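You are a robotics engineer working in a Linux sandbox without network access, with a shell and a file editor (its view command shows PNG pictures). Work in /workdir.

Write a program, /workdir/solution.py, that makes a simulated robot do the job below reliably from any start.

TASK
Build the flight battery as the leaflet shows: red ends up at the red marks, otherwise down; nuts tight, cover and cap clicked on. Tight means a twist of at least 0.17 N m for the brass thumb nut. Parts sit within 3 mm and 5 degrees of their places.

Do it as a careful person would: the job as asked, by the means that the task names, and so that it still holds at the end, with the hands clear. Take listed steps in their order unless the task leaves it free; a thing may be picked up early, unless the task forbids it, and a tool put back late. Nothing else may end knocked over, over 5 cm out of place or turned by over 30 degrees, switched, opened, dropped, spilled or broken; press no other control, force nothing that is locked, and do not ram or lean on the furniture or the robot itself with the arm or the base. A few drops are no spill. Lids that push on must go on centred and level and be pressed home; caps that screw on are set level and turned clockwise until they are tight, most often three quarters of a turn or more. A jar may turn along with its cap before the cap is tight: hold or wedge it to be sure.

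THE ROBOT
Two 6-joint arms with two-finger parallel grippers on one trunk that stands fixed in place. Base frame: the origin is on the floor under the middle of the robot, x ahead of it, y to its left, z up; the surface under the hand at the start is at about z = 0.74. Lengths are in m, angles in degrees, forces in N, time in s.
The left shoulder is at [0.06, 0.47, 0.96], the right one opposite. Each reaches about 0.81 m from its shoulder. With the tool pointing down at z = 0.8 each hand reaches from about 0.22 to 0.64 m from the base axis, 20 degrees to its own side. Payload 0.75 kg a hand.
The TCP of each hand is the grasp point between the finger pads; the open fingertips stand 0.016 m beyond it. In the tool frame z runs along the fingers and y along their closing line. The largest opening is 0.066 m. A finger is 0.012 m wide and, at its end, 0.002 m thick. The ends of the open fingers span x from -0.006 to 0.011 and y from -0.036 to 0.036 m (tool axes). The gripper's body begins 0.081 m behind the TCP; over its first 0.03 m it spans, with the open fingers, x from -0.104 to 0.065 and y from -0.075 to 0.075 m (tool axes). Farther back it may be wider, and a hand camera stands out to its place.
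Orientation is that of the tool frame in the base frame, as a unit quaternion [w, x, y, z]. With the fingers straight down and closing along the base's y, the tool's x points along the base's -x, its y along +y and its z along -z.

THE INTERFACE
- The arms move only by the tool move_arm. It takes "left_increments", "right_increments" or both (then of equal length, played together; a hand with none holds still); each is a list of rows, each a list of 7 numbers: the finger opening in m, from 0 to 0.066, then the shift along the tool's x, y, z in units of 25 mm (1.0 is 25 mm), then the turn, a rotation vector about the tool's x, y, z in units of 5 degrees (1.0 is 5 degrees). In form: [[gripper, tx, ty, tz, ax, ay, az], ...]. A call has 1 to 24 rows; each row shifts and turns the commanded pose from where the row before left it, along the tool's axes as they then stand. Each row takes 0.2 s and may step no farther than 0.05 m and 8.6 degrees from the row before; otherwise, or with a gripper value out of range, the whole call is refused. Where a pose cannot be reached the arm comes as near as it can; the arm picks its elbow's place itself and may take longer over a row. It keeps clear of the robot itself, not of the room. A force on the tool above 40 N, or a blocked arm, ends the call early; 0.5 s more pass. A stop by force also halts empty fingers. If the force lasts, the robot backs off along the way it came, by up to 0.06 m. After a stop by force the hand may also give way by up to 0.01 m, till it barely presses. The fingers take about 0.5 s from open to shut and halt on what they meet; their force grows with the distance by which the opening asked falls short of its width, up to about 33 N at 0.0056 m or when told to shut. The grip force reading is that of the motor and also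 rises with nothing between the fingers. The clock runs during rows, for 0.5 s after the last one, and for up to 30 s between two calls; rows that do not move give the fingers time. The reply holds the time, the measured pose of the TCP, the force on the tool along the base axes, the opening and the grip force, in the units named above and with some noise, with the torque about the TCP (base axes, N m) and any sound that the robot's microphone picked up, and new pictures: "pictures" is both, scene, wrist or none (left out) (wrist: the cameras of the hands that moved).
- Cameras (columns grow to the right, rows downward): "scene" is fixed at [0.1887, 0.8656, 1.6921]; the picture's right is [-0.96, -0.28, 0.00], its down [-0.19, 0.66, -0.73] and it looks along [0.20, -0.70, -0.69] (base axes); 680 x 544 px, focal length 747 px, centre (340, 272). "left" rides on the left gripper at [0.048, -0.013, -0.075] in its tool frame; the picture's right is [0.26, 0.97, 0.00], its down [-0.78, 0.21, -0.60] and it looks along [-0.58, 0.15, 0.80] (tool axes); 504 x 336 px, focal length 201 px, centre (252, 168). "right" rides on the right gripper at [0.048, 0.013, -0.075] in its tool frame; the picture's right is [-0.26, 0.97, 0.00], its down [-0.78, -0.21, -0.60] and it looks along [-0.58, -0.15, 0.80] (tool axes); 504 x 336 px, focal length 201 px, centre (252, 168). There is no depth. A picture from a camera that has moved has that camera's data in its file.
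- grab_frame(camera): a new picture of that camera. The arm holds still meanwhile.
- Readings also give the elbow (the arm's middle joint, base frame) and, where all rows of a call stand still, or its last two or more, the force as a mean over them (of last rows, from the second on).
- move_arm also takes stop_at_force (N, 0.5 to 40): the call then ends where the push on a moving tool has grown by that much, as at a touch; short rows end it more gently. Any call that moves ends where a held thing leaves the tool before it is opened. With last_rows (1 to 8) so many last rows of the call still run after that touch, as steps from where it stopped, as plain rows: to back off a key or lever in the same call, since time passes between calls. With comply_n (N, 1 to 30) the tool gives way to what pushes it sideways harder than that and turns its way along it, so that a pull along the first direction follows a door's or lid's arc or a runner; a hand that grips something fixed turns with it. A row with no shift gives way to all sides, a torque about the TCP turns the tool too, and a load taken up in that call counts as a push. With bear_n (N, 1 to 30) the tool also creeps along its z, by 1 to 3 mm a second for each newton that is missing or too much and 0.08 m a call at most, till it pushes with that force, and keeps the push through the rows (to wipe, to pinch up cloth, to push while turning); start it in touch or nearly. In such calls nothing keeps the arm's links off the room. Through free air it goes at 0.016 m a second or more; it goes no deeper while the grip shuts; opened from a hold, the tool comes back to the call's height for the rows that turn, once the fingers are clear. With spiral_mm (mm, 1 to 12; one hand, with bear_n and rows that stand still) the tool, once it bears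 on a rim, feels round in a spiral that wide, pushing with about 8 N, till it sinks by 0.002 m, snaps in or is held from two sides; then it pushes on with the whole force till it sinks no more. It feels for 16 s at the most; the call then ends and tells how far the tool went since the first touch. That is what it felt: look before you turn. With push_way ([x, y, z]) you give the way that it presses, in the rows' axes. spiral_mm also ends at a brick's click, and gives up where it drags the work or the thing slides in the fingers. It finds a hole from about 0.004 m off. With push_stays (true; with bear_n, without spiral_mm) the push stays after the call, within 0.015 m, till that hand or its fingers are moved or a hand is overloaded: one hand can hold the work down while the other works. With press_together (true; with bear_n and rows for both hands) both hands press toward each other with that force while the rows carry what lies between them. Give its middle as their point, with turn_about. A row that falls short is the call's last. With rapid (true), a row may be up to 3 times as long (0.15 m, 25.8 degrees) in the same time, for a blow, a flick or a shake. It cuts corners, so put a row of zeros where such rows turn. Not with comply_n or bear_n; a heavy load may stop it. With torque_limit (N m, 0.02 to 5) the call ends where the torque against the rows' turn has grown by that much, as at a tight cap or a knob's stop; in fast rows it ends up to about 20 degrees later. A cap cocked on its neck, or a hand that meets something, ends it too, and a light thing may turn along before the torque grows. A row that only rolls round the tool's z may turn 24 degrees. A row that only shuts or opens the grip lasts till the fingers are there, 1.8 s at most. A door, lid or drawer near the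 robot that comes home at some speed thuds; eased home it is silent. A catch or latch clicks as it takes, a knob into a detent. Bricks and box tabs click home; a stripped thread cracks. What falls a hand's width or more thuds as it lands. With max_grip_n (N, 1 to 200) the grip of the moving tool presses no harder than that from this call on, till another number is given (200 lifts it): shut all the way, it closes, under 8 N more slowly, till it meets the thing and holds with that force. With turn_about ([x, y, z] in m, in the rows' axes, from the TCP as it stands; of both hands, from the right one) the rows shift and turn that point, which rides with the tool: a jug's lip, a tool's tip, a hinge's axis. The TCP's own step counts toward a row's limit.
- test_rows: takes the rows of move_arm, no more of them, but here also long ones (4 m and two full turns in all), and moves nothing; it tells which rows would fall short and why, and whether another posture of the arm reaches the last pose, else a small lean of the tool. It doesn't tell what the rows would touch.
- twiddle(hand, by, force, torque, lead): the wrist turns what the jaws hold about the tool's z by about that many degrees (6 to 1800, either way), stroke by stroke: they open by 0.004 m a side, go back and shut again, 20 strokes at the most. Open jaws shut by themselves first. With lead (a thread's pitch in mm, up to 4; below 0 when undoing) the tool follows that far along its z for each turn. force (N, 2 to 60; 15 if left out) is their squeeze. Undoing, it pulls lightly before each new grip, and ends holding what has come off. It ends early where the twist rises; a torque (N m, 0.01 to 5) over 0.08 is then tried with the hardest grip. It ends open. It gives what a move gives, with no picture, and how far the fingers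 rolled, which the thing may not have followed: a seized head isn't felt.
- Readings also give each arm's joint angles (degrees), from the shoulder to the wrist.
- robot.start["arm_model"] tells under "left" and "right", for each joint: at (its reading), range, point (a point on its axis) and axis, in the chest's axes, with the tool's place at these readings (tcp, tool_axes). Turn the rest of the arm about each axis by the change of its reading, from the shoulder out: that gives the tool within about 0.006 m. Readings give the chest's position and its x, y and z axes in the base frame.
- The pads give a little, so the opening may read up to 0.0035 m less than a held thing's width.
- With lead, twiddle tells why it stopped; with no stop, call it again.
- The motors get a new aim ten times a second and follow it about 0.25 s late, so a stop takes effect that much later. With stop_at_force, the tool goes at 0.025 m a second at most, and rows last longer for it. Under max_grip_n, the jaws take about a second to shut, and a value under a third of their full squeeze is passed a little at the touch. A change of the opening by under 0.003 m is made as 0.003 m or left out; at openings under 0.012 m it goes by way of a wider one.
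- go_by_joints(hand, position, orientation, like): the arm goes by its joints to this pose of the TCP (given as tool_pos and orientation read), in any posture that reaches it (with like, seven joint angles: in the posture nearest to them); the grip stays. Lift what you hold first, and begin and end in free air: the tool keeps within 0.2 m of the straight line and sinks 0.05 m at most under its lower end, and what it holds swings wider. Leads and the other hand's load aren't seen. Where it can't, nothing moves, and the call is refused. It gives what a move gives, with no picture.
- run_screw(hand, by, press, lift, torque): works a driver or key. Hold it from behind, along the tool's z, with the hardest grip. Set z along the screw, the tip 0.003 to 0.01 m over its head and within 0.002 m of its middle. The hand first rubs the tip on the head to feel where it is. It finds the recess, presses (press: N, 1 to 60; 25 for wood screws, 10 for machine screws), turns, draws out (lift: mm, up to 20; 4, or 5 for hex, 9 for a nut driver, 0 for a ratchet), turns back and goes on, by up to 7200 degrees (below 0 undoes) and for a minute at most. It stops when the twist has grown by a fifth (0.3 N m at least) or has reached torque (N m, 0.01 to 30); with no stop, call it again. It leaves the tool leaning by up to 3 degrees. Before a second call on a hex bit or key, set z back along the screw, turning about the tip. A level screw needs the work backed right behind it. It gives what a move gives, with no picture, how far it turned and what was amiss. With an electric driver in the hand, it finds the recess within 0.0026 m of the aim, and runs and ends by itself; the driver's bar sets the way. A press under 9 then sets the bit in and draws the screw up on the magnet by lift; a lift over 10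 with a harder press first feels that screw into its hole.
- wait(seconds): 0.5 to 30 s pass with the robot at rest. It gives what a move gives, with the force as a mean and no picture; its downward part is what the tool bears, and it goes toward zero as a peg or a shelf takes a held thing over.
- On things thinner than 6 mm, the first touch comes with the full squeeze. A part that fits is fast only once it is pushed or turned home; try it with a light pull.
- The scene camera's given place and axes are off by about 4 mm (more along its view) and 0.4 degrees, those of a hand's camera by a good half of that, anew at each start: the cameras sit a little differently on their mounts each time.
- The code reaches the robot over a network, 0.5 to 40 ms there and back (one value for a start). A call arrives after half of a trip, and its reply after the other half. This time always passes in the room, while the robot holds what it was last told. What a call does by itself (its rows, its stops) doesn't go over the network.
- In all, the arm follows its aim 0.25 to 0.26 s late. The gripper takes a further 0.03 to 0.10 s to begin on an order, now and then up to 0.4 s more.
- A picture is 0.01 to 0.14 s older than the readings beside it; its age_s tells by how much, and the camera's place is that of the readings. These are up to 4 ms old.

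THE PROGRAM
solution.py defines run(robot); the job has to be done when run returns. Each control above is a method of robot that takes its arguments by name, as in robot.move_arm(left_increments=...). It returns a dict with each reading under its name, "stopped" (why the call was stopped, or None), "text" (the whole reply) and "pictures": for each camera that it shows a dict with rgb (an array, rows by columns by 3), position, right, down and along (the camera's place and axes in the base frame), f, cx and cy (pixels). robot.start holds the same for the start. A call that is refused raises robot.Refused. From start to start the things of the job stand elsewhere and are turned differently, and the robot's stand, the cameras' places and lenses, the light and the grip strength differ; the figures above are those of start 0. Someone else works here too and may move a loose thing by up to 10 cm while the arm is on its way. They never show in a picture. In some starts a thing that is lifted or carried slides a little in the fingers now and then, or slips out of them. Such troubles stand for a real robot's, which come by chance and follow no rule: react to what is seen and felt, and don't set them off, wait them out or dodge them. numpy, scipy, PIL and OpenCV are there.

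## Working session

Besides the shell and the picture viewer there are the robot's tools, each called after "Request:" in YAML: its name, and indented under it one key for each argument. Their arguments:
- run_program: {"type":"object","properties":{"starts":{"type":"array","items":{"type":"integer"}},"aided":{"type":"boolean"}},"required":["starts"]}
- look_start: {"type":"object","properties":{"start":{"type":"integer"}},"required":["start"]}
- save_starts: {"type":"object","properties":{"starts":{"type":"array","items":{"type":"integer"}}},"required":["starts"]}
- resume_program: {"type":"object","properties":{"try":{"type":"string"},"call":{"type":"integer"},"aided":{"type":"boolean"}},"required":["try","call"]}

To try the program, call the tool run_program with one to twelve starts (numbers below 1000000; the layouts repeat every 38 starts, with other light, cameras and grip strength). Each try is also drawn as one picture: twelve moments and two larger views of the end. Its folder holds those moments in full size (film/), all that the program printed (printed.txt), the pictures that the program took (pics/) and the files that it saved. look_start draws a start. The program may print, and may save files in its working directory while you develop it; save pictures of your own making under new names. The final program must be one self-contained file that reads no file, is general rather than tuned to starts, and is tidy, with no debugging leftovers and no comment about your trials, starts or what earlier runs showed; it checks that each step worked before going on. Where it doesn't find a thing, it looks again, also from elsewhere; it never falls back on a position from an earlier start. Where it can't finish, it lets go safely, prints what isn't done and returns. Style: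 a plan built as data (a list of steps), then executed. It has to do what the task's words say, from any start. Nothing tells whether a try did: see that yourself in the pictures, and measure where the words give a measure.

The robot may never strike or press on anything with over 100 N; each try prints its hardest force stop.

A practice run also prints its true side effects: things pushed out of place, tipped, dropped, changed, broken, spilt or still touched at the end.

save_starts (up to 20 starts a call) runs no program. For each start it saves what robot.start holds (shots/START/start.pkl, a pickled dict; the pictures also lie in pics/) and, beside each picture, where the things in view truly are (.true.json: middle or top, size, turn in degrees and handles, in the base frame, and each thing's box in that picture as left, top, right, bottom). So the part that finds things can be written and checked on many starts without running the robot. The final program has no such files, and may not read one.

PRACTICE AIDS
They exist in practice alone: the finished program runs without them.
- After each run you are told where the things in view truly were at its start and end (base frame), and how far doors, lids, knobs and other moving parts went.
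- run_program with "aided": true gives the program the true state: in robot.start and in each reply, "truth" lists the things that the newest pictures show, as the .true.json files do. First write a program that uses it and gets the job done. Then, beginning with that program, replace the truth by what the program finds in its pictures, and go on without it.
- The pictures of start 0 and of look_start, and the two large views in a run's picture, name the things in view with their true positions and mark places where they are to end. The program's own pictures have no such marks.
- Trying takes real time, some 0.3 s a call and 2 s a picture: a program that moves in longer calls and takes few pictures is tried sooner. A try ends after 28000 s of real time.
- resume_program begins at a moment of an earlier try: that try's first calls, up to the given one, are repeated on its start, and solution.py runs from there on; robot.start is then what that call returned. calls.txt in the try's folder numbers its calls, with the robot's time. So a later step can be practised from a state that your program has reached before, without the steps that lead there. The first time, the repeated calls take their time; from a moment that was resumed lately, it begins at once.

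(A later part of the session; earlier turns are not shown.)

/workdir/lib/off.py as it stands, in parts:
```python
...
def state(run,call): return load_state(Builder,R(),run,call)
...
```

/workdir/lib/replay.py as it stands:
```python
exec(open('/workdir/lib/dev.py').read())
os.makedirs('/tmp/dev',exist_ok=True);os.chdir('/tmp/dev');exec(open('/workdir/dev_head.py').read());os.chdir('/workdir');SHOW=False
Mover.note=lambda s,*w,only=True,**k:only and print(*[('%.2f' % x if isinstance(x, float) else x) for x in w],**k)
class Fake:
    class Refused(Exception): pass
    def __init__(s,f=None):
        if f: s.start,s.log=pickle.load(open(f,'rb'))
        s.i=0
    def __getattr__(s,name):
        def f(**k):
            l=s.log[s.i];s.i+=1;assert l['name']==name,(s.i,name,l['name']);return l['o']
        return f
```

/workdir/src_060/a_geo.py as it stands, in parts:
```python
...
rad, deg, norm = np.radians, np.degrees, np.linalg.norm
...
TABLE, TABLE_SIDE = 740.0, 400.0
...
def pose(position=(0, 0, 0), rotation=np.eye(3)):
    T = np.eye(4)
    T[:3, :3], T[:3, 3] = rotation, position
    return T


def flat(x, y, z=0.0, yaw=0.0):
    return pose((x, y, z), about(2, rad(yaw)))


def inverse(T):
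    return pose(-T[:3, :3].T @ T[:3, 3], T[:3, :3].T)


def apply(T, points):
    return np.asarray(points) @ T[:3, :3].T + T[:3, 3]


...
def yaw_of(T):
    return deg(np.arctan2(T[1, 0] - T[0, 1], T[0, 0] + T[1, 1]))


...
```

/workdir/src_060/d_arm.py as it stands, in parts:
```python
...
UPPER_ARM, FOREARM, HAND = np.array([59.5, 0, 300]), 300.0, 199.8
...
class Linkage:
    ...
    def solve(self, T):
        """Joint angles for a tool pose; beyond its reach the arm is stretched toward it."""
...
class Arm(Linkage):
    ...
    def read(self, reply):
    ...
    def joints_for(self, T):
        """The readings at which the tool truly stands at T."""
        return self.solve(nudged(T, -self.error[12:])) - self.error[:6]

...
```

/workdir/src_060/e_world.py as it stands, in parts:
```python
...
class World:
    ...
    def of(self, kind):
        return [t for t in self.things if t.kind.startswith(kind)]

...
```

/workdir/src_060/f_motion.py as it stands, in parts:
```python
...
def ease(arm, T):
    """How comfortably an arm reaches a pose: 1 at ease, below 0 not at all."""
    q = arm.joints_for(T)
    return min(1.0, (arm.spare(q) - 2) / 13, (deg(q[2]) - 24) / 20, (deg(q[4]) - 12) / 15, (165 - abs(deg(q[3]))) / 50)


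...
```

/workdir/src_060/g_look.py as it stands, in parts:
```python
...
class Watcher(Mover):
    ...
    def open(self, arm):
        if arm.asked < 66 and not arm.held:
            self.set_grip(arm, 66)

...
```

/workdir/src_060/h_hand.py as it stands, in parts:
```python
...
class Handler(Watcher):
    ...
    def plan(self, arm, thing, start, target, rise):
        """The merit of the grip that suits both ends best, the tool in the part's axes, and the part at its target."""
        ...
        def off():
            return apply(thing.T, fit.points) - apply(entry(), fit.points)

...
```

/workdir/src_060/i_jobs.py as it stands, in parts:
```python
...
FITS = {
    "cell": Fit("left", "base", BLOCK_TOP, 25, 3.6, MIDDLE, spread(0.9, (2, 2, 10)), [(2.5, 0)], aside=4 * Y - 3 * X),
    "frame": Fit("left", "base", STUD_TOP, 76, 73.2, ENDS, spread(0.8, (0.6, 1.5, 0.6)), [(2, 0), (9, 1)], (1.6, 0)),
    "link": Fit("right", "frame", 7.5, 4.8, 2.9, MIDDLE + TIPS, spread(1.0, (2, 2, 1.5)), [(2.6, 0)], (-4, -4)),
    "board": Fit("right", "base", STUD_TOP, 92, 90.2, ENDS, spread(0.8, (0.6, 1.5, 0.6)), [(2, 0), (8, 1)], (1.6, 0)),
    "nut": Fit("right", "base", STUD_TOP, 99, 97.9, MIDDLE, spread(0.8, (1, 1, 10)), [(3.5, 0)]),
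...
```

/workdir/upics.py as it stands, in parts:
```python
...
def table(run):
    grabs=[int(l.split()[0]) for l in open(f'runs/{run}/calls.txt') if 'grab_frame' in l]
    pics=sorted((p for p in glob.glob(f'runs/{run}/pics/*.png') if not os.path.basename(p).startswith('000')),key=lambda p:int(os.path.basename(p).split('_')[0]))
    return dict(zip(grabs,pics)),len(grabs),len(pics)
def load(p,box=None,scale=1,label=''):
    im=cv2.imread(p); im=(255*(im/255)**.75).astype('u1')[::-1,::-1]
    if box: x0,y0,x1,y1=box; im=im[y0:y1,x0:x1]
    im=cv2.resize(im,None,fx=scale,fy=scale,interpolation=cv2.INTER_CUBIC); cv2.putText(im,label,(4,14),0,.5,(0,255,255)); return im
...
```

View /workdir/v/m.png

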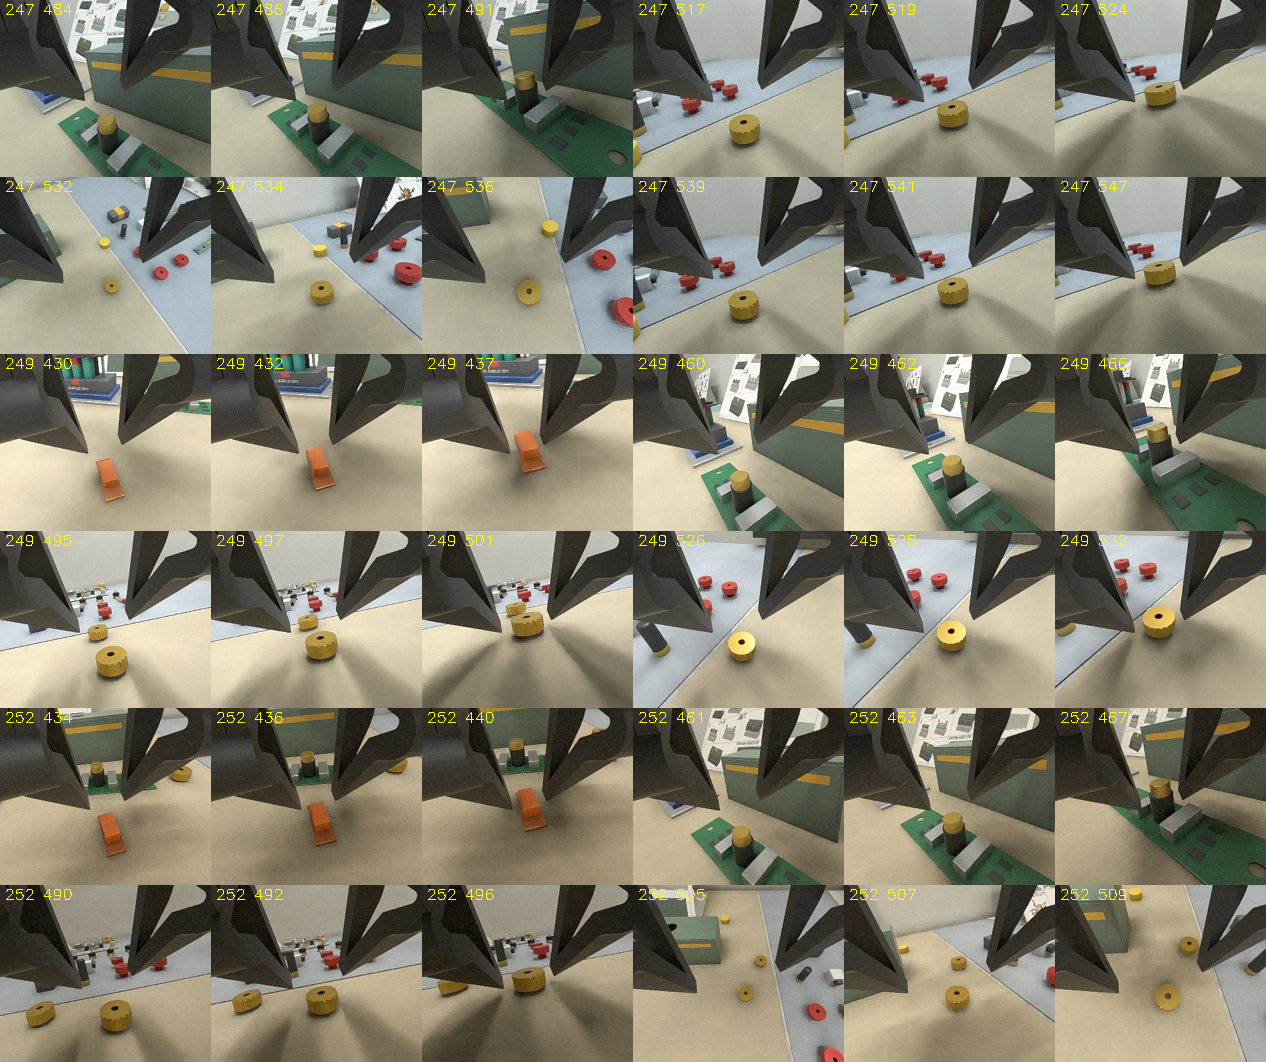

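Request:
run_program:
  starts: [254,255,256,257,258,259,260,261,262,263,264,265]

```text
start 254: the program ran to its end; ended at 1557 s after 882 calls; force stops 0; side effects: none; picture: runs/061_start254/film.png
truly, at the start (base frame, m): round cell middle [0.466, 0.299, 0.781], turned 107.0 degrees; round cell middle [0.513, 0.314, 0.781], turned 107.0 degrees; round cell middle [0.481, 0.252, 0.781], turned 107.0 degrees; round cell middle [0.528, 0.267, 0.781], turned 107.0 degrees; round cell middle [0.496, 0.204, 0.781], turned 107.0 degrees; round cell middle [0.543, 0.219, 0.781], turned 107.0 degrees; round cell middle [0.51, 0.156, 0.781], turned 107.0 degrees; round cell middle [0.558, 0.171, 0.781], turned 107.0 degrees; link frame middle [0.628, 0.181, 0.748], turned -91.0 degrees; copper link middle [0.371, -0.069, 0.746], turned -96.0 degrees; copper link middle [0.464, -0.151, 0.746], turned -83.0 degrees; copper link middle [0.345, -0.223, 0.746], turned -82.0 degrees; copper link middle [0.422, -0.251, 0.746], turned -127.0 degrees; balance board middle [0.555, -0.239, 0.756], turned -99.0 degrees; brass thumb nut middle [0.563, -0.358, 0.747], turned -114.0 degrees; brass thumb nut middle [0.51, -0.397, 0.747], turned -82.0 degrees
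truly, at the end (base frame, m): battery cover middle [0.575, -0.031, 0.822], turned -90.0 degrees; connector cap middle [0.575, -0.03, 0.87], turned -75.0 degrees; thumb nut middle [0.47, -0.478, 0.749], turned -90.0 degrees; cell holder middle [0.512, 0.235, 0.751], turned -73.0 degrees; thumb nut middle [0.528, -0.478, 0.749], turned -90.0 degrees; thumb nut middle [0.47, -0.535, 0.749], turned -90.0 degrees; thumb nut middle [0.528, -0.535, 0.749], turned -90.0 degrees; stub aerial middle [0.59, -0.475, 0.761], turned -90.0 degrees; nose camera middle [0.586, -0.535, 0.752], turned -90.0 degrees; motor arm middle [0.47, -0.642, 0.754], turned -90.0 degrees; small battery middle [0.655, -0.505, 0.753], turned -90.0 degrees; battery base middle [0.575, -0.031, 0.799], turned -90.0 degrees; scrap tray middle [0.655, 0.525, 0.754], turned -90.0 degrees

start 255: the program ran to its end; ended at 1622 s after 934 calls; force stops 0; side effects: none; picture: runs/061_start255/film.png
truly, at the start (base frame, m): round cell middle [0.339, 0.19, 0.781], turned 116.0 degrees; round cell middle [0.384, 0.212, 0.781], turned 116.0 degrees; round cell middle [0.361, 0.145, 0.781], turned 116.0 degrees; round cell middle [0.406, 0.167, 0.781], turned 116.0 degrees; round cell middle [0.383, 0.1, 0.781], turned 116.0 degrees; round cell middle [0.428, 0.122, 0.781], turned 116.0 degrees; round cell middle [0.406, 0.055, 0.781], turned 116.0 degrees; round cell middle [0.45, 0.077, 0.781], turned 116.0 degrees; link frame middle [0.611, 0.221, 0.748], turned -79.0 degrees; copper link middle [0.423, -0.177, 0.746], turned -97.0 degrees; copper link middle [0.393, -0.235, 0.746], turned -59.0 degrees; copper link middle [0.471, -0.287, 0.746], turned -114.0 degrees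; copper link middle [0.372, -0.326, 0.746], turned -116.0 degrees; balance board middle [0.552, -0.242, 0.756], turned -94.0 degrees; brass thumb nut middle [0.55, -0.41, 0.747], turned -110.0 degrees; brass thumb nut middle [0.605, -0.409, 0.747], turned -67.0 degrees
truly, at the end (base frame, m): battery cover middle [0.574, -0.03, 0.822], turned -90.0 degrees; connector cap middle [0.575, -0.03, 0.87], turned -81.0 degrees; thumb nut middle [0.47, -0.478, 0.749], turned -90.0 degrees; cell holder middle [0.395, 0.133, 0.751], turned -64.0 degrees; thumb nut middle [0.47, -0.535, 0.749], turned -90.0 degrees; thumb nut middle [0.528, -0.478, 0.749], turned -90.0 degrees; thumb nut middle [0.528, -0.535, 0.749], turned -90.0 degrees; stub aerial middle [0.59, -0.475, 0.761], turned -90.0 degrees; nose camera middle [0.587, -0.535, 0.752], turned -90.0 degrees; motor arm middle [0.47, -0.641, 0.754], turned -90.0 degrees; small battery middle [0.655, -0.505, 0.753], turned -90.0 degrees; battery base middle [0.574, -0.03, 0.799], turned -90.0 degrees

start 256: the program ran to its end; ended at 1687 s after 979 calls; force stops 0; side effects: none; picture: runs/061_start256/film.png
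truly, at the start (base frame, m): round cell middle [0.4, 0.228, 0.781], turned 72.0 degrees; round cell middle [0.448, 0.213, 0.781], turned 72.0 degrees; round cell middle [0.384, 0.181, 0.781], turned 72.0 degrees; round cell middle [0.432, 0.165, 0.781], turned 72.0 degrees; round cell middle [0.369, 0.133, 0.781], turned 72.0 degrees; round cell middle [0.416, 0.118, 0.781], turned 72.0 degrees; round cell middle [0.353, 0.086, 0.781], turned 72.0 degrees; round cell middle [0.401, 0.07, 0.781], turned 72.0 degrees; link frame middle [0.644, 0.248, 0.748], turned -119.0 degrees; copper link middle [0.43, -0.119, 0.746], turned -113.0 degrees; copper link middle [0.408, -0.219, 0.746], turned -73.0 degrees; copper link middle [0.396, -0.277, 0.746], turned -102.0 degrees; copper link middle [0.438, -0.36, 0.746], turned -113.0 degrees; balance board middle [0.546, -0.258, 0.756], turned -84.0 degrees; brass thumb nut middle [0.524, -0.416, 0.747], turned -114.0 degrees; brass thumb nut middle [0.569, -0.379, 0.747], turned -86.0 degrees
truly, at the end (base frame, m): battery cover middle [0.575, -0.03, 0.822], turned -90.0 degrees; connector cap middle [0.575, -0.03, 0.87], turned -72.0 degrees; cell holder middle [0.4, 0.149, 0.751], turned -108.0 degrees; thumb nut middle [0.47, -0.478, 0.749], turned -90.0 degrees; thumb nut middle [0.528, -0.478, 0.749], turned -90.0 degrees; thumb nut middle [0.47, -0.535, 0.749], turned -90.0 degrees; thumb nut middle [0.528, -0.535, 0.749], turned -90.0 degrees; stub aerial middle [0.59, -0.475, 0.761], turned -90.0 degrees; nose camera middle [0.587, -0.535, 0.752], turned -90.0 degrees; motor arm middle [0.47, -0.641, 0.754], turned -90.0 degrees; small battery middle [0.655, -0.505, 0.753], turned -90.0 degrees; battery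 base middle [0.575, -0.03, 0.799], turned -90.0 degrees
link frame: the fingers missed the frame

start 257: the program ran to its end; ended at 1567 s after 892 calls; force stops 0; side effects: none; picture: runs/061_start257/film.png
truly, at the start (base frame, m): round cell middle [0.448, 0.232, 0.781], turned 61.0 degrees; round cell middle [0.491, 0.208, 0.781], turned 61.0 degrees; round cell middle [0.423, 0.189, 0.781], turned 61.0 degrees; round cell middle [0.467, 0.164, 0.781], turned 61.0 degrees; round cell middle [0.399, 0.145, 0.781], turned 61.0 degrees; round cell middle [0.443, 0.121, 0.781], turned 61.0 degrees; round cell middle [0.375, 0.101, 0.781], turned 61.0 degrees; round cell middle [0.419, 0.077, 0.781], turned 61.0 degrees; link frame middle [0.573, 0.176, 0.748], turned -99.0 degrees; copper link middle [0.369, -0.057, 0.746], turned -128.0 degrees; copper link middle [0.384, -0.173, 0.746], turned -76.0 degrees; copper link middle [0.403, -0.301, 0.746], turned -98.0 degrees; copper link middle [0.451, -0.341, 0.746], turned -72.0 degrees; balance board middle [0.547, -0.229, 0.756], turned -90.0 degrees; brass thumb nut middle [0.549, -0.357, 0.747], turned -106.0 degrees; brass thumb nut middle [0.596, -0.371, 0.747], turned -75.0 degrees
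truly, at the end (base frame, m): battery cover middle [0.575, -0.03, 0.822], turned -90.0 degrees; connector cap middle [0.575, -0.03, 0.87], turned 61.0 degrees; thumb nut middle [0.47, -0.478, 0.749], turned -90.0 degrees; cell holder middle [0.433, 0.155, 0.751], turned -119.0 degrees; thumb nut middle [0.528, -0.478, 0.749], turned -90.0 degrees; thumb nut middle [0.47, -0.535, 0.749], turned -90.0 degrees; thumb nut middle [0.528, -0.535, 0.749], turned -90.0 degrees; stub aerial middle [0.59, -0.475, 0.761], turned -90.0 degrees; nose camera middle [0.586, -0.535, 0.752], turned -90.0 degrees; motor arm middle [0.47, -0.642, 0.754], turned -90.0 degrees; small battery middle [0.655, -0.505, 0.753], turned -90.0 degrees; battery base middle [0.575, -0.03, 0.799], turned -90.0 degrees; motor arm middle [0.528, -0.642, 0.754], turned -90.0 degrees

start 258: the program ran to its end; ended at 599 s after 374 calls; force stops 0; side effects: none; picture: runs/061_start258/film.png
truly, at the start (base frame, m): round cell middle [0.391, 0.289, 0.781], turned 94.0 degrees; round cell middle [0.441, 0.293, 0.781], turned 94.0 degrees; round cell middle [0.395, 0.239, 0.781], turned 94.0 degrees; round cell middle [0.444, 0.243, 0.781], turned 94.0 degrees; round cell middle [0.398, 0.19, 0.781], turned 94.0 degrees; round cell middle [0.448, 0.193, 0.781], turned 94.0 degrees; round cell middle [0.402, 0.14, 0.781], turned 94.0 degrees; round cell middle [0.451, 0.143, 0.781], turned 94.0 degrees; link frame middle [0.611, 0.255, 0.748], turned -96.0 degrees; copper link middle [0.379, -0.158, 0.746], turned -70.0 degrees; copper link middle [0.519, -0.214, 0.746], turned -113.0 degrees; copper link middle [0.438, -0.181, 0.746], turned -84.0 degrees; copper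 link middle [0.355, -0.279, 0.746], turned -110.0 degrees; balance board middle [0.591, -0.233, 0.756], turned -91.0 degrees; brass thumb nut middle [0.534, -0.415, 0.747], turned -53.0 degrees; brass thumb nut middle [0.588, -0.38, 0.747], turned -75.0 degrees
truly, at the end (base frame, m): round cell middle [0.588, -0.067, 0.786], turned 146.0 degrees; round cell middle [0.562, -0.042, 0.786], turned -173.0 degrees; round cell middle [0.562, -0.066, 0.786], turned 145.0 degrees; round cell middle [0.563, -0.016, 0.786], turned -32.0 degrees; round cell middle [0.563, 0.008, 0.786], turned -125.0 degrees; round cell middle [0.588, 0.008, 0.786], turned 174.0 degrees; link frame middle [0.575, -0.029, 0.829], turned -91.0 degrees; copper link middle [0.379, -0.158, 0.746], turned -70.0 degrees; copper link middle [0.519, -0.214, 0.746], turned -113.0 degrees; copper link middle [0.438, -0.181, 0.746], turned -84.0 degrees; copper link middle [0.294, -0.212, 0.746], turned -111.0 degrees; balance board middle [0.591, -0.233, 0.756], turned -91.0 degrees; brass thumb nut middle [0.534, -0.415, 0.747], turned -53.0 degrees; brass thumb nut middle [0.588, -0.38, 0.747], turned -75.0 degrees; battery cover middle [0.671, -0.217, 0.78], turned -91.0 degrees; connector cap middle [0.7, -0.377, 0.747], turned -70.0 degrees
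copper link 1: the link is not where it was
copper link 1: the right hand falls short
copper link 1: the right hand falls short
copper link 1: the right hand falls short
copper link 1: the right hand falls short
copper link 1: the right hand falls short
Not done: copper link 1, copper link 2, copper link 3, copper link 4, balance board, left thumb nut, right thumb nut, running the right nut down, tightening the left nut, tightening the right nut, cover, clicking the cover on, cap, clicking the cap on, clearing the hands

start 259: the program ran to its end; ended at 1633 s after 917 calls; force stops 0; side effects: none; picture: runs/061_start259/film.png
truly, at the start (base frame, m): round cell middle [0.365, 0.228, 0.781], turned 117.0 degrees; round cell middle [0.41, 0.251, 0.781], turned 117.0 degrees; round cell middle [0.388, 0.184, 0.781], turned 117.0 degrees; round cell middle [0.433, 0.206, 0.781], turned 117.0 degrees; round cell middle [0.411, 0.139, 0.781], turned 117.0 degrees; round cell middle [0.455, 0.162, 0.781], turned 117.0 degrees; round cell middle [0.433, 0.095, 0.781], turned 117.0 degrees; round cell middle [0.478, 0.117, 0.781], turned 117.0 degrees; link frame middle [0.613, 0.182, 0.748], turned -96.0 degrees; copper link middle [0.387, -0.075, 0.746], turned -57.0 degrees; copper link middle [0.379, -0.219, 0.746], turned -118.0 degrees; copper link middle [0.477, -0.198, 0.746], turned -76.0 degrees; copper link middle [0.426, -0.316, 0.746], turned -110.0 degrees; balance board middle [0.547, -0.238, 0.756], turned -91.0 degrees; brass thumb nut middle [0.545, -0.377, 0.747], turned -79.0 degrees; brass thumb nut middle [0.623, -0.366, 0.747], turned -99.0 degrees
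truly, at the end (base frame, m): battery cover middle [0.575, -0.031, 0.822], turned -90.0 degrees; connector cap middle [0.575, -0.03, 0.87], turned -100.0 degrees; cell holder middle [0.422, 0.173, 0.751], turned -63.0 degrees; thumb nut middle [0.47, -0.478, 0.749], turned -90.0 degrees; thumb nut middle [0.528, -0.478, 0.749], turned -90.0 degrees; thumb nut middle [0.47, -0.535, 0.749], turned -90.0 degrees; thumb nut middle [0.528, -0.535, 0.749], turned -90.0 degrees; stub aerial middle [0.59, -0.475, 0.761], turned -90.0 degrees; nose camera middle [0.586, -0.535, 0.752], turned -90.0 degrees; motor arm middle [0.47, -0.642, 0.754], turned -90.0 degrees; small battery middle [0.655, -0.505, 0.753], turned -90.0 degrees; battery base middle [0.575, -0.031, 0.799], turned -90.0 degrees

start 260: the program ran to its end; ended at 1696 s after 952 calls; force stops 0; side effects: none; picture: runs/061_start260/film.png
truly, at the start (base frame, m): round cell middle [0.446, 0.212, 0.781], turned 77.0 degrees; round cell middle [0.494, 0.201, 0.781], turned 77.0 degrees; round cell middle [0.435, 0.163, 0.781], turned 77.0 degrees; round cell middle [0.483, 0.152, 0.781], turned 77.0 degrees; round cell middle [0.423, 0.115, 0.781], turned 77.0 degrees; round cell middle [0.472, 0.103, 0.781], turned 77.0 degrees; round cell middle [0.412, 0.066, 0.781], turned 77.0 degrees; round cell middle [0.461, 0.055, 0.781], turned 77.0 degrees; link frame middle [0.659, 0.152, 0.748], turned -88.0 degrees; copper link middle [0.387, -0.083, 0.746], turned -98.0 degrees; copper link middle [0.431, -0.217, 0.746], turned -69.0 degrees; copper link middle [0.386, -0.286, 0.746], turned -117.0 degrees; copper link middle [0.545, -0.383, 0.746], turned -63.0 degrees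; balance board middle [0.557, -0.255, 0.756], turned -83.0 degrees; brass thumb nut middle [0.472, -0.404, 0.747], turned -120.0 degrees; brass thumb nut middle [0.622, -0.356, 0.747], turned -101.0 degrees
truly, at the end (base frame, m): battery cover middle [0.574, -0.031, 0.822], turned -90.0 degrees; connector cap middle [0.575, -0.03, 0.87], turned -97.0 degrees; thumb nut middle [0.47, -0.478, 0.749], turned -90.0 degrees; cell holder middle [0.453, 0.133, 0.751], turned -103.0 degrees; thumb nut middle [0.528, -0.478, 0.749], turned -90.0 degrees; thumb nut middle [0.47, -0.535, 0.749], turned -90.0 degrees; thumb nut middle [0.528, -0.535, 0.749], turned -90.0 degrees; stub aerial middle [0.59, -0.475, 0.761], turned -90.0 degrees; nose camera middle [0.586, -0.535, 0.752], turned -90.0 degrees; motor arm middle [0.47, -0.642, 0.754], turned -90.0 degrees; small battery middle [0.655, -0.505, 0.753], turned -90.0 degrees; battery base middle [0.574, -0.031, 0.799], turned -90.0 degrees; scrap tray middle [0.655, 0.525, 0.754], turned -90.0 degrees

start 261: the program ran to its end; ended at 1719 s after 955 calls; force stops 0; side effects: none; picture: runs/061_start261/film.png
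truly, at the start (base frame, m): round cell middle [0.396, 0.188, 0.781], turned 104.0 degrees; round cell middle [0.445, 0.2, 0.781], turned 104.0 degrees; round cell middle [0.408, 0.14, 0.781], turned 104.0 degrees; round cell middle [0.457, 0.152, 0.781], turned 104.0 degrees; round cell middle [0.42, 0.091, 0.781], turned 104.0 degrees; round cell middle [0.469, 0.103, 0.781], turned 104.0 degrees; round cell middle [0.432, 0.043, 0.781], turned 104.0 degrees; round cell middle [0.481, 0.055, 0.781], turned 104.0 degrees; link frame middle [0.592, 0.241, 0.748], turned -95.0 degrees; copper link middle [0.408, -0.094, 0.746], turned -110.0 degrees; copper link middle [0.365, -0.207, 0.746], turned -62.0 degrees; copper link middle [0.411, -0.273, 0.746], turned -65.0 degrees; copper link middle [0.443, -0.319, 0.746], turned -110.0 degrees; balance board middle [0.545, -0.235, 0.756], turned -94.0 degrees; brass thumb nut middle [0.475, -0.387, 0.747], turned -64.0 degrees; brass thumb nut middle [0.742, -0.381, 0.747], turned -53.0 degrees
truly, at the end (base frame, m): battery cover middle [0.575, -0.031, 0.822], turned -90.0 degrees; connector cap middle [0.575, -0.03, 0.869], turned 9.0 degrees; thumb nut middle [0.47, -0.478, 0.749], turned -90.0 degrees; cell holder middle [0.439, 0.121, 0.751], turned -76.0 degrees; thumb nut middle [0.528, -0.478, 0.749], turned -90.0 degrees; thumb nut middle [0.47, -0.535, 0.749], turned -90.0 degrees; thumb nut middle [0.528, -0.535, 0.749], turned -90.0 degrees; stub aerial middle [0.59, -0.475, 0.761], turned -90.0 degrees; nose camera middle [0.586, -0.535, 0.752], turned -90.0 degrees; motor arm middle [0.47, -0.642, 0.754], turned -90.0 degrees; small battery middle [0.655, -0.505, 0.753], turned -90.0 degrees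; battery base middle [0.575, -0.031, 0.799], turned -90.0 degrees; scrap tray middle [0.655, 0.525, 0.754], turned -90.0 degrees; motor arm middle [0.528, -0.642, 0.754], turned -90.0 degrees
copper link 2: the link is not where it was

start 262: the program ran to its end; ended at 1631 s after 950 calls; force stops 0; side effects: none; picture: runs/061_start262/film.png
truly, at the start (base frame, m): round cell middle [0.482, 0.297, 0.781], turned 104.0 degrees; round cell middle [0.531, 0.309, 0.781], turned 104.0 degrees; round cell middle [0.494, 0.248, 0.781], turned 104.0 degrees; round cell middle [0.543, 0.26, 0.781], turned 104.0 degrees; round cell middle [0.506, 0.2, 0.781], turned 104.0 degrees; round cell middle [0.555, 0.212, 0.781], turned 104.0 degrees; round cell middle [0.518, 0.151, 0.781], turned 104.0 degrees; round cell middle [0.567, 0.163, 0.781], turned 104.0 degrees; link frame middle [0.668, 0.141, 0.748], turned -94.0 degrees; copper link middle [0.37, -0.121, 0.746], turned -66.0 degrees; copper link middle [0.457, -0.159, 0.746], turned -100.0 degrees; copper link middle [0.348, -0.25, 0.746], turned -101.0 degrees; copper link middle [0.465, -0.373, 0.746], turned -91.0 degrees; balance board middle [0.564, -0.236, 0.756], turned -82.0 degrees; brass thumb nut middle [0.565, -0.35, 0.747], turned -84.0 degrees; brass thumb nut middle [0.594, -0.397, 0.747], turned -63.0 degrees
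truly, at the end (base frame, m): battery cover middle [0.574, -0.031, 0.822], turned -90.0 degrees; connector cap middle [0.575, -0.03, 0.87], turned -101.0 degrees; thumb nut middle [0.47, -0.478, 0.749], turned -90.0 degrees; cell holder middle [0.525, 0.23, 0.751], turned -76.0 degrees; thumb nut middle [0.528, -0.478, 0.749], turned -90.0 degrees; thumb nut middle [0.47, -0.535, 0.749], turned -90.0 degrees; thumb nut middle [0.528, -0.535, 0.749], turned -90.0 degrees; stub aerial middle [0.59, -0.475, 0.761], turned -90.0 degrees; nose camera middle [0.586, -0.535, 0.752], turned -90.0 degrees; motor arm middle [0.47, -0.642, 0.754], turned -90.0 degrees; small battery middle [0.655, -0.505, 0.753], turned -90.0 degrees; battery base middle [0.574, -0.031, 0.799], turned -90.0 degrees; scrap tray middle [0.655, 0.525, 0.754], turned -90.0 degrees

start 263: the program ran to its end; ended at 1685 s after 948 calls; force stops 0; side effects: none; picture: runs/061_start263/film.png
truly, at the start (base frame, m): round cell middle [0.424, 0.248, 0.781], turned 89.0 degrees; round cell middle [0.474, 0.247, 0.781], turned 89.0 degrees; round cell middle [0.423, 0.198, 0.781], turned 89.0 degrees; round cell middle [0.473, 0.197, 0.781], turned 89.0 degrees; round cell middle [0.422, 0.148, 0.781], turned 89.0 degrees; round cell middle [0.472, 0.147, 0.781], turned 89.0 degrees; round cell middle [0.421, 0.098, 0.781], turned 89.0 degrees; round cell middle [0.471, 0.097, 0.781], turned 89.0 degrees; link frame middle [0.602, 0.189, 0.748], turned -81.0 degrees; copper link middle [0.392, -0.064, 0.746], turned -58.0 degrees; copper link middle [0.421, -0.182, 0.746], turned -68.0 degrees; copper link middle [0.38, -0.284, 0.746], turned -74.0 degrees;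 copper link middle [0.494, -0.212, 0.746], turned -94.0 degrees; balance board middle [0.568, -0.256, 0.756], turned -97.0 degrees; brass thumb nut middle [0.463, -0.393, 0.747], turned -103.0 degrees; brass thumb nut middle [0.733, -0.382, 0.747], turned -99.0 degrees
truly, at the end (base frame, m): battery cover middle [0.575, -0.031, 0.822], turned -90.0 degrees; connector cap middle [0.575, -0.03, 0.87], turned 21.0 degrees; cell holder middle [0.447, 0.173, 0.751], turned -91.0 degrees; thumb nut middle [0.47, -0.478, 0.749], turned -90.0 degrees; thumb nut middle [0.528, -0.478, 0.749], turned -90.0 degrees; thumb nut middle [0.47, -0.535, 0.749], turned -90.0 degrees; thumb nut middle [0.528, -0.535, 0.749], turned -90.0 degrees; stub aerial middle [0.59, -0.475, 0.761], turned -90.0 degrees; nose camera middle [0.586, -0.535, 0.752], turned -90.0 degrees; motor arm middle [0.47, -0.642, 0.754], turned -90.0 degrees; small battery middle [0.655, -0.505, 0.753], turned -90.0 degrees; battery base middle [0.575, -0.031, 0.799], turned -90.0 degrees; scrap tray middle [0.655, 0.525, 0.754], turned -90.0 degrees
copper link 3: the link is not where it was

start 264: the program ran to its end; ended at 1674 s after 933 calls; force stops 0; side effects: none; picture: runs/061_start264/film.png
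truly, at the start (base frame, m): round cell middle [0.462, 0.295, 0.781], turned 104.0 degrees; round cell middle [0.511, 0.307, 0.781], turned 104.0 degrees; round cell middle [0.474, 0.246, 0.781], turned 104.0 degrees; round cell middle [0.522, 0.258, 0.781], turned 104.0 degrees; round cell middle [0.485, 0.198, 0.781], turned 104.0 degrees; round cell middle [0.534, 0.21, 0.781], turned 104.0 degrees; round cell middle [0.497, 0.149, 0.781], turned 104.0 degrees; round cell middle [0.546, 0.161, 0.781], turned 104.0 degrees; link frame middle [0.642, 0.176, 0.748], turned -99.0 degrees; copper link middle [0.477, -0.196, 0.746], turned -91.0 degrees; copper link middle [0.355, -0.143, 0.746], turned -73.0 degrees; copper link middle [0.427, -0.244, 0.746], turned -81.0 degrees; copper link middle [0.341, -0.202, 0.746], turned -90.0 degrees; balance board middle [0.56, -0.239, 0.756], turned -88.0 degrees; brass thumb nut middle [0.542, -0.394, 0.747], turned -72.0 degrees; brass thumb nut middle [0.604, -0.399, 0.747], turned -97.0 degrees
truly, at the end (base frame, m): battery cover middle [0.575, -0.031, 0.822], turned -90.0 degrees; connector cap middle [0.575, -0.031, 0.87], turned -65.0 degrees; cell holder middle [0.504, 0.228, 0.751], turned -77.0 degrees; thumb nut middle [0.47, -0.478, 0.749], turned -90.0 degrees; thumb nut middle [0.528, -0.478, 0.749], turned -90.0 degrees; thumb nut middle [0.47, -0.535, 0.749], turned -90.0 degrees; thumb nut middle [0.528, -0.535, 0.749], turned -90.0 degrees; nose camera middle [0.586, -0.535, 0.752], turned -90.0 degrees; motor arm middle [0.47, -0.642, 0.754], turned -90.0 degrees; small battery middle [0.655, -0.505, 0.753], turned -90.0 degrees; battery base middle [0.575, -0.031, 0.799], turned -90.0 degrees

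start 265: the program ran to its end; ended at 1696 s after 971 calls; force stops 0; side effects: none; picture: runs/061_start265/film.png
truly, at the start (base frame, m): round cell middle [0.509, 0.266, 0.781], turned 60.0 degrees; round cell middle [0.552, 0.241, 0.781], turned 60.0 degrees; round cell middle [0.484, 0.223, 0.781], turned 60.0 degrees; round cell middle [0.527, 0.198, 0.781], turned 60.0 degrees; round cell middle [0.459, 0.18, 0.781], turned 60.0 degrees; round cell middle [0.502, 0.155, 0.781], turned 60.0 degrees; round cell middle [0.434, 0.136, 0.781], turned 60.0 degrees; round cell middle [0.477, 0.111, 0.781], turned 60.0 degrees; link frame middle [0.653, 0.211, 0.748], turned -94.0 degrees; copper link middle [0.384, -0.153, 0.746], turned -79.0 degrees; copper link middle [0.39, -0.229, 0.746], turned -102.0 degrees; copper link middle [0.452, -0.256, 0.746], turned -113.0 degrees; copper link middle [0.414, -0.323, 0.746], turned -84.0 degrees; balance board middle [0.546, -0.24, 0.756], turned -96.0 degrees; brass thumb nut middle [0.534, -0.401, 0.747], turned -67.0 degrees; brass thumb nut middle [0.732, -0.295, 0.747], turned -61.0 degrees
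truly, at the end (base frame, m): battery cover middle [0.574, -0.031, 0.822], turned -90.0 degrees; connector cap middle [0.575, -0.03, 0.87], turned -39.0 degrees; thumb nut middle [0.47, -0.478, 0.749], turned -90.0 degrees; cell holder middle [0.493, 0.189, 0.751], turned -120.0 degrees; thumb nut middle [0.528, -0.478, 0.749], turned -90.0 degrees; thumb nut middle [0.47, -0.535, 0.749], turned -90.0 degrees; thumb nut middle [0.528, -0.535, 0.749], turned -90.0 degrees; stub aerial middle [0.59, -0.475, 0.761], turned -90.0 degrees; nose camera middle [0.586, -0.535, 0.752], turned -90.0 degrees; motor arm middle [0.47, -0.642, 0.754], turned -90.0 degrees; small battery middle [0.655, -0.505, 0.753], turned -90.0 degrees; battery base middle [0.574, -0.031, 0.799], turned -90.0 degrees
```

View /workdir/runs/061_start258/film.png

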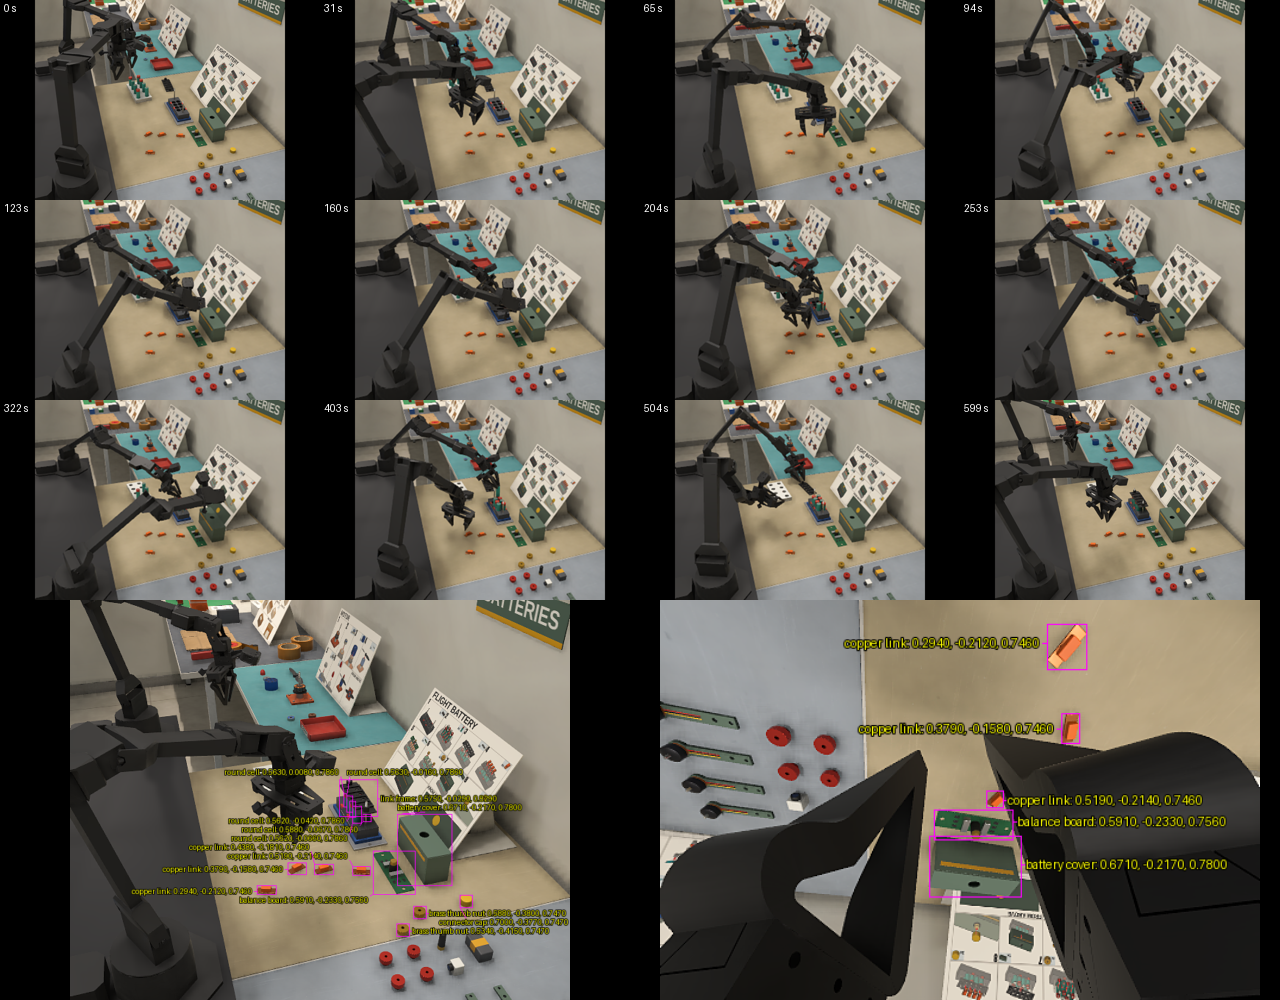

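```bash
cd /workdir && tail -50 runs/061_start258/calls.txt | tr '\n' ';'; echo; cat src/d_arm.py; ./build.sh full.py
```

```text
325 527.5 s move_arm;326 527.5 s grab_frame;327 527.5 s grab_frame;328 529.9 s move_arm;329 531.2 s move_arm;330 532.1 s move_arm;331 533.3 s move_arm;332 535.2 s move_arm;333 535.2 s grab_frame;334 535.2 s grab_frame;335 537.9 s move_arm;336 542.3 s move_arm;337 542.3 s grab_frame;338 544.7 s move_arm;339 545.4 s go_by_joints;340 549.0 s move_arm;341 552.4 s move_arm;342 556.7 s move_arm;343 556.7 s grab_frame;344 559.7 s move_arm;345 559.7 s grab_frame;346 563.2 s move_arm;347 563.2 s grab_frame;348 567.7 s move_arm;349 567.7 s grab_frame;350 569.6 s move_arm;351 574.0 s move_arm;352 574.0 s grab_frame;353 575.4 s move_arm;354 575.4 s grab_frame;355 576.6 s move_arm;356 577.3 s move_arm;357 578.0 s move_arm;358 579.1 s move_arm;359 580.8 s move_arm;360 580.9 s grab_frame;361 581.9 s move_arm;362 582.9 s move_arm;363 584.6 s move_arm;364 584.6 s grab_frame;365 585.7 s move_arm;366 586.7 s move_arm;367 588.5 s move_arm;368 588.5 s grab_frame;369 589.5 s move_arm;370 590.5 s move_arm;371 592.3 s move_arm;372 592.3 s grab_frame;373 593.3 s move_arm;374 598.6 s move_arm;


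# ---------------------------------------------------------------------- arms

UPPER_ARM, FOREARM, HAND = np.array([59.5, 0, 300]), 300.0, 199.8
LOWEST, HIGHEST = rad([-170, -100, 19, -170, 8, -170]), rad([170, 72, 165, 170, 120, 170])
STIFFNESS = np.array([43, 265, 227, 10, 37, 10.4])
DOWN, PAD = np.diag([-1.0, 1, -1]), np.array([4.0, 0, 12])


def leaning(azimuth, lean, roll=0.0):
    """Tool axes: fingers down, leaning out toward the azimuth, rolled about their own axis (degrees)."""
    return about(2, rad(azimuth)) @ about(1, -rad(lean)) @ DOWN @ about(2, rad(roll))


class Linkage:
    """The joints of one arm: waist, shoulder, elbow, forearm roll, wrist pitch, wrist roll."""

    def __init__(self, shoulder):
        self.shoulder = np.array(shoulder, float)

    def chain(self, q):
        """Tool pose, joint axes and a point on each axis."""
        waist = about(2, q[0])
        fore = waist @ about(1, q[1] + q[2])
        rolled = fore @ about(2, q[3])
        tool = rolled @ about(1, q[4]) @ about(2, q[5])
        elbow = self.shoulder + waist @ about(1, q[1]) @ UPPER_ARM
        wrist = elbow + FOREARM * fore[:, 2]
        axes = np.array([Z, waist[:, 1], waist[:, 1], fore[:, 2], rolled[:, 1], tool[:, 2]])
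        return pose(wrist + HAND * tool[:, 2], tool), axes, np.array([self.shoulder] * 2 + [elbow] + [wrist] * 3)

    def solve(self, T):
        """Joint angles for a tool pose; beyond its reach the arm is stretched toward it."""
        x, y, z = T[:3, 3] - HAND * T[:3, 2] - self.shoulder
        upper, offset = norm(UPPER_ARM), np.arctan2(UPPER_ARM[0], UPPER_ARM[2])
        bend = np.arccos(np.clip((x * x + y * y + z * z - upper ** 2 - FOREARM ** 2) / (2 * upper * FOREARM), -1, 1))
        waist = np.arctan2(y, x)
        lift = np.arctan2(np.hypot(x, y), z) - np.arctan2(FOREARM * np.sin(bend), upper + FOREARM * np.cos(bend))
        M = (about(2, waist) @ about(1, lift + bend)).T @ T[:3, :3]
        return np.array([waist, lift - offset, bend + offset, np.arctan2(M[1, 2], M[0, 2]),
                         np.arccos(np.clip(M[2, 2], -1, 1)), np.arctan2(M[2, 1], -M[2, 0])])

    @staticmethod
    def spare(q):
        """Degrees left to the nearest joint limit."""
        return deg(min((q - LOWEST).min(), (HIGHEST - q).min()))


class Arm(Linkage):
    """An arm: its readings, its command, and the estimate of where its tool and camera truly are.

    Its errors are six joint offsets, a twist of the camera on its mount, and a small twist of the tool.
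    """
    kind = "hand"
    DOUBT = np.r_[rad([1, 1.5, 2, 2, 3, 3]), spread(2.5, 0.3), spread(0.5, 0.15)]

    def __init__(self, side, start):
        self.side, self.sign = side, 1 if side == "left" else -1
        super().__init__((60, 470 * self.sign, 960))
        self.error, self.held, self.gain = np.zeros(18), None, np.ones(3)
        self.read(start)
        self.mount = inverse(self.chain(self.q)[0]) @ View(start["pictures"][side]).T
        self.aim, self.stale, self.asked = self.neutral(self.q)[0], np.inf, 66.0

    def read(self, reply):
        w, x, y, z = reply[self.side + "_orientation"]
        axes = Rotation.from_quat([x, y, z, w]).as_matrix()
        self.q = self.solve(pose(1000 * np.array(reply[self.side + "_tool_pos"]), axes))
        self.opening = 1000 * reply[self.side + "_grip_width"]
        self.force = np.array(reply[self.side + "_force"])
        self.shape = hand_shape(round(2 * max(self.opening, 0)) / 2)
        self.correct(0.0)

    def neutral(self, q):
        """The command that holds the joints at q against their sag, and the play that friction leaves each."""
        T, axes, _ = self.chain(q)
        out, levers = norm((apply(T, (0, 0, -HAND)) - self.shoulder)[:2]), axes[3:5] @ np.cross(Z, T[:3, 2])
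        load = 0.0 if self.held is None else WEIGHTS.get(family(self.held.kind), 0.0)
        sag = rad([0, 0.0027 * out + 0.2 * load, 0.55 + 0.2 * load, *(0.28 + 0.3 * load) * levers, 0])
        return q - sag, rad([0.28, 0.0016 * out, 0.3, 0.12, 0.15, 0.4])

    @property
    def strain(self):
        """How far the command lies under the one that would hold the tool still."""
        return (self.chain(self.neutral(self.q)[0])[0] - self.chain(self.aim)[0])[2, 3]

    def correct(self, change):
        self.error = self.error + change
        self.T = self.tool_at(self.q)

    def tool_at(self, q):
        return nudged(self.chain(q + self.error[:6])[0], self.error[12:])

    def joints_for(self, T):
        """The readings at which the tool truly stands at T."""
        return self.solve(nudged(T, -self.error[12:])) - self.error[:6]

    def over(self, T, height):
        """The readings from which a move of the shoulder alone brings the tool down by this height to T."""
        return self.joints_for(T) - np.eye(6)[1] * height / norm((T[:3, 3] - self.shoulder)[:2])

    def load_at(self, T):
        """What the hand holds, as a list of bodies, if the tool stood at T."""
        return [] if self.held is None else [Body(self.held.kind, self.held.shape, T @ self.held.rest)]

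    def jacobian(self, point):
        """The twist about a point that each joint makes."""
        _, axes, pivots = self.chain(self.q + self.error[:6])
        return np.c_[np.cross(axes, point - pivots), axes].T

    @property
    def lens(self):
        return nudged(self.mount, self.error[6:12])

    @property
    def camera(self):
        return self.T @ self.lens

    def motion(self, size):
        """How the tool's pose depends on the unknowns, as a twist about the origin."""
        M = np.zeros((6, size))
        M[:, self.rows] = np.c_[self.jacobian(np.zeros(3)), np.zeros((6, 6)), twist_at(self.T[:3, 3])]
        return M

    def camera_motion(self, size):
        M = self.motion(size)
        M[:, self.rows][:, 6:12] = twist_at(self.camera[:3, 3], self.T[:3, :3])
        return M
```

Request:
run_program:
  starts: [258]

```text
start 258: the program ran to its end; ended at 1641 s after 956 calls; force stops 0; side effects: none; picture: runs/062_start258/film.png
truly, at the start (base frame, m): round cell middle [0.391, 0.289, 0.781], turned 94.0 degrees; round cell middle [0.441, 0.293, 0.781], turned 94.0 degrees; round cell middle [0.395, 0.239, 0.781], turned 94.0 degrees; round cell middle [0.444, 0.243, 0.781], turned 94.0 degrees; round cell middle [0.398, 0.19, 0.781], turned 94.0 degrees; round cell middle [0.448, 0.193, 0.781], turned 94.0 degrees; round cell middle [0.402, 0.14, 0.781], turned 94.0 degrees; round cell middle [0.451, 0.143, 0.781], turned 94.0 degrees; link frame middle [0.611, 0.255, 0.748], turned -96.0 degrees; copper link middle [0.379, -0.158, 0.746], turned -70.0 degrees; copper link middle [0.519, -0.214, 0.746], turned -113.0 degrees; copper link middle [0.438, -0.181, 0.746], turned -84.0 degrees; copper link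 middle [0.355, -0.279, 0.746], turned -110.0 degrees; balance board middle [0.591, -0.233, 0.756], turned -91.0 degrees; brass thumb nut middle [0.534, -0.415, 0.747], turned -53.0 degrees; brass thumb nut middle [0.588, -0.38, 0.747], turned -75.0 degrees
truly, at the end (base frame, m): battery cover middle [0.575, -0.03, 0.822], turned -90.0 degrees; connector cap middle [0.576, -0.03, 0.87], turned -58.0 degrees; cell holder middle [0.421, 0.216, 0.751], turned -86.0 degrees; thumb nut middle [0.47, -0.478, 0.749], turned -90.0 degrees; thumb nut middle [0.528, -0.478, 0.749], turned -90.0 degrees; thumb nut middle [0.47, -0.535, 0.749], turned -90.0 degrees; thumb nut middle [0.528, -0.535, 0.749], turned -90.0 degrees; stub aerial middle [0.59, -0.475, 0.761], turned -90.0 degrees; nose camera middle [0.587, -0.535, 0.752], turned -90.0 degrees; motor arm middle [0.47, -0.641, 0.754], turned -90.0 degrees; small battery middle [0.655, -0.505, 0.753], turned -90.0 degrees; battery base middle [0.575, -0.03, 0.799], turned -90.0 degrees
956 86
```

```bash
cd /workdir && grep STATE runs/062_start258/notes.txt | grep -v -E "lifted|lowered" | head -12; cat > short0.py <<'E'
exec(open('/workdir/lib/off.py').read())
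import json
from upics import table
T,_,_=table('061_start258')
B=state('062_start258',int(sys.argv[1])); arm=B.right; W=B.world
for n in (343,352,354,360,364,368):
    c=json.load(open(T[n][:-4]+'.json'))
    C=pose(1000*np.array(c['position']),np.array([c['right'],c['down'],c['along']]).T)
    tool=C@inverse(arm.mount); print(n,T[n][-9:],tool[:3,3],tool[:3,2],deg(arm.solve(tool)))
link=min(W.of('link'),key=lambda t:norm(t.T[:3,3]-arm.shoulder)); print(link.T[:3,3],yaw_of(link.T))
link.rest=flat(294,-212,TABLE,yaw_of(link.T))
fit=FITS['link']; sup=W.of('frame')[0]
target=sup.T@flat(0,37.5,fit.release)
m,hold,final=B.plan(arm,link,link.T,target,32); G=link.T@hold
print(m,G[:3,3],G[:3,2],deg(arm.joints_for(G)),ease(arm,G))
print('wrist',apply(G,(0,0,-HAND)),'camera',apply(G,(48,13,-75)))
E
N=$(grep "STATE link frame" runs/062_start258/notes.txt | cut -d' ' -f1); OMP_NUM_THREADS=1 python3 short0.py $N; python3 - <<'E'
import pickle
s=pickle.load(open('/workdir/shots/0/start.pkl','rb'))
for j in s['arm_model']['right']['joints'] if isinstance(s['arm_model']['right'],dict) and 'joints' in s['arm_model']['right'] else [s['arm_model']['right']]: print(j)
E
```

```text
29 STATE finding the parts
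59 STATE cell 1
90 STATE cell 2
128 STATE cell 3
158 STATE cell 4
183 STATE cell 5
211 STATE cell 6
242 STATE cell 7
271 STATE cell 8
325 STATE link frame
356 STATE copper link 1
388 STATE copper link 2
343 right.png [ 344.16 -234.42  899.53] [ 0.05 -0.03 -1.  ] [ 41.56   8.76 110.92  -4.09  59.3   28.58]
352 right.png [ 284.97 -186.35  795.75] [ 0.75 -0.2  -0.64] [ 76.8   29.44 124.41 -68.9   55.83 148.24]
354 right.png [ 284.35 -191.78  778.45] [ 0.74 -0.2  -0.64] [ 76.6   32.17 124.89 -70.73  54.61 150.62]
360 right.png [ 284.49 -195.2   790.6 ] [ 0.74 -0.21 -0.63] [ 76.59  30.06 125.4  -69.16  55.9  148.08]
364 right.png [ 283.05 -190.5   790.72] [ 0.75 -0.21 -0.63] [ 77.04  30.27 124.83 -69.09  55.98 148.28]
368 right.png [ 285.74 -195.17  789.19] [ 0.74 -0.21 -0.63] [ 76.36  30.26 125.45 -69.69  55.56 148.84]
[ 356.36 -282.84  739.99] -21.96465012883455
0.2934423687342079 [ 287.34 -209.32  763.62] [ 0.74 -0.3  -0.6 ] [ 78.88  36.92 123.37 -72.54  57.09 155.28] 0.9782637161211949
wrist [ 139.36 -149.63  883.86] camera [ 209.87 -164.05  770.42]
{'at': [52.35, 18.47, 0.0, 71.3, 0.02, 91.46, 51.96], 'range': [[-175.0, 175.0], [-104.0, 70.0], [0.0, 0.0], [2.0, 178.0], [-175.0, 175.0], [-105.0, 126.0], [-175.0, 175.0]], 'point': [[0.06, -0.47, -0.0481], [0.06, -0.47, 0.0], [0.06, -0.47, 0.0], [0.1526, -0.35, 0.2657], [0.2747, -0.1917, 0.2665], [0.3358, -0.1125, 0.2669], [0.3344, -0.1143, 0.1622]], 'axis': [[0.0, 0.0, 1.0], [-0.7917, 0.6109, 0.0], [0.0, 0.0, 0.0], [-0.7917, 0.6109, 0.0], [0.6109, 0.7917, 0.004], [-0.7917, 0.6109, 0.0004], [-0.0134, -0.0167, -0.9998]], 'slides': [False, False, False, False, False, False, False], 'tcp': [0.3332, -0.1158, 0.0672], 'tool_axes': [[-0.9999, -0.0059, 0.0127], [-0.0061, 0.9998, -0.0167], [-0.0126, -0.0167, -0.9998]]}
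```

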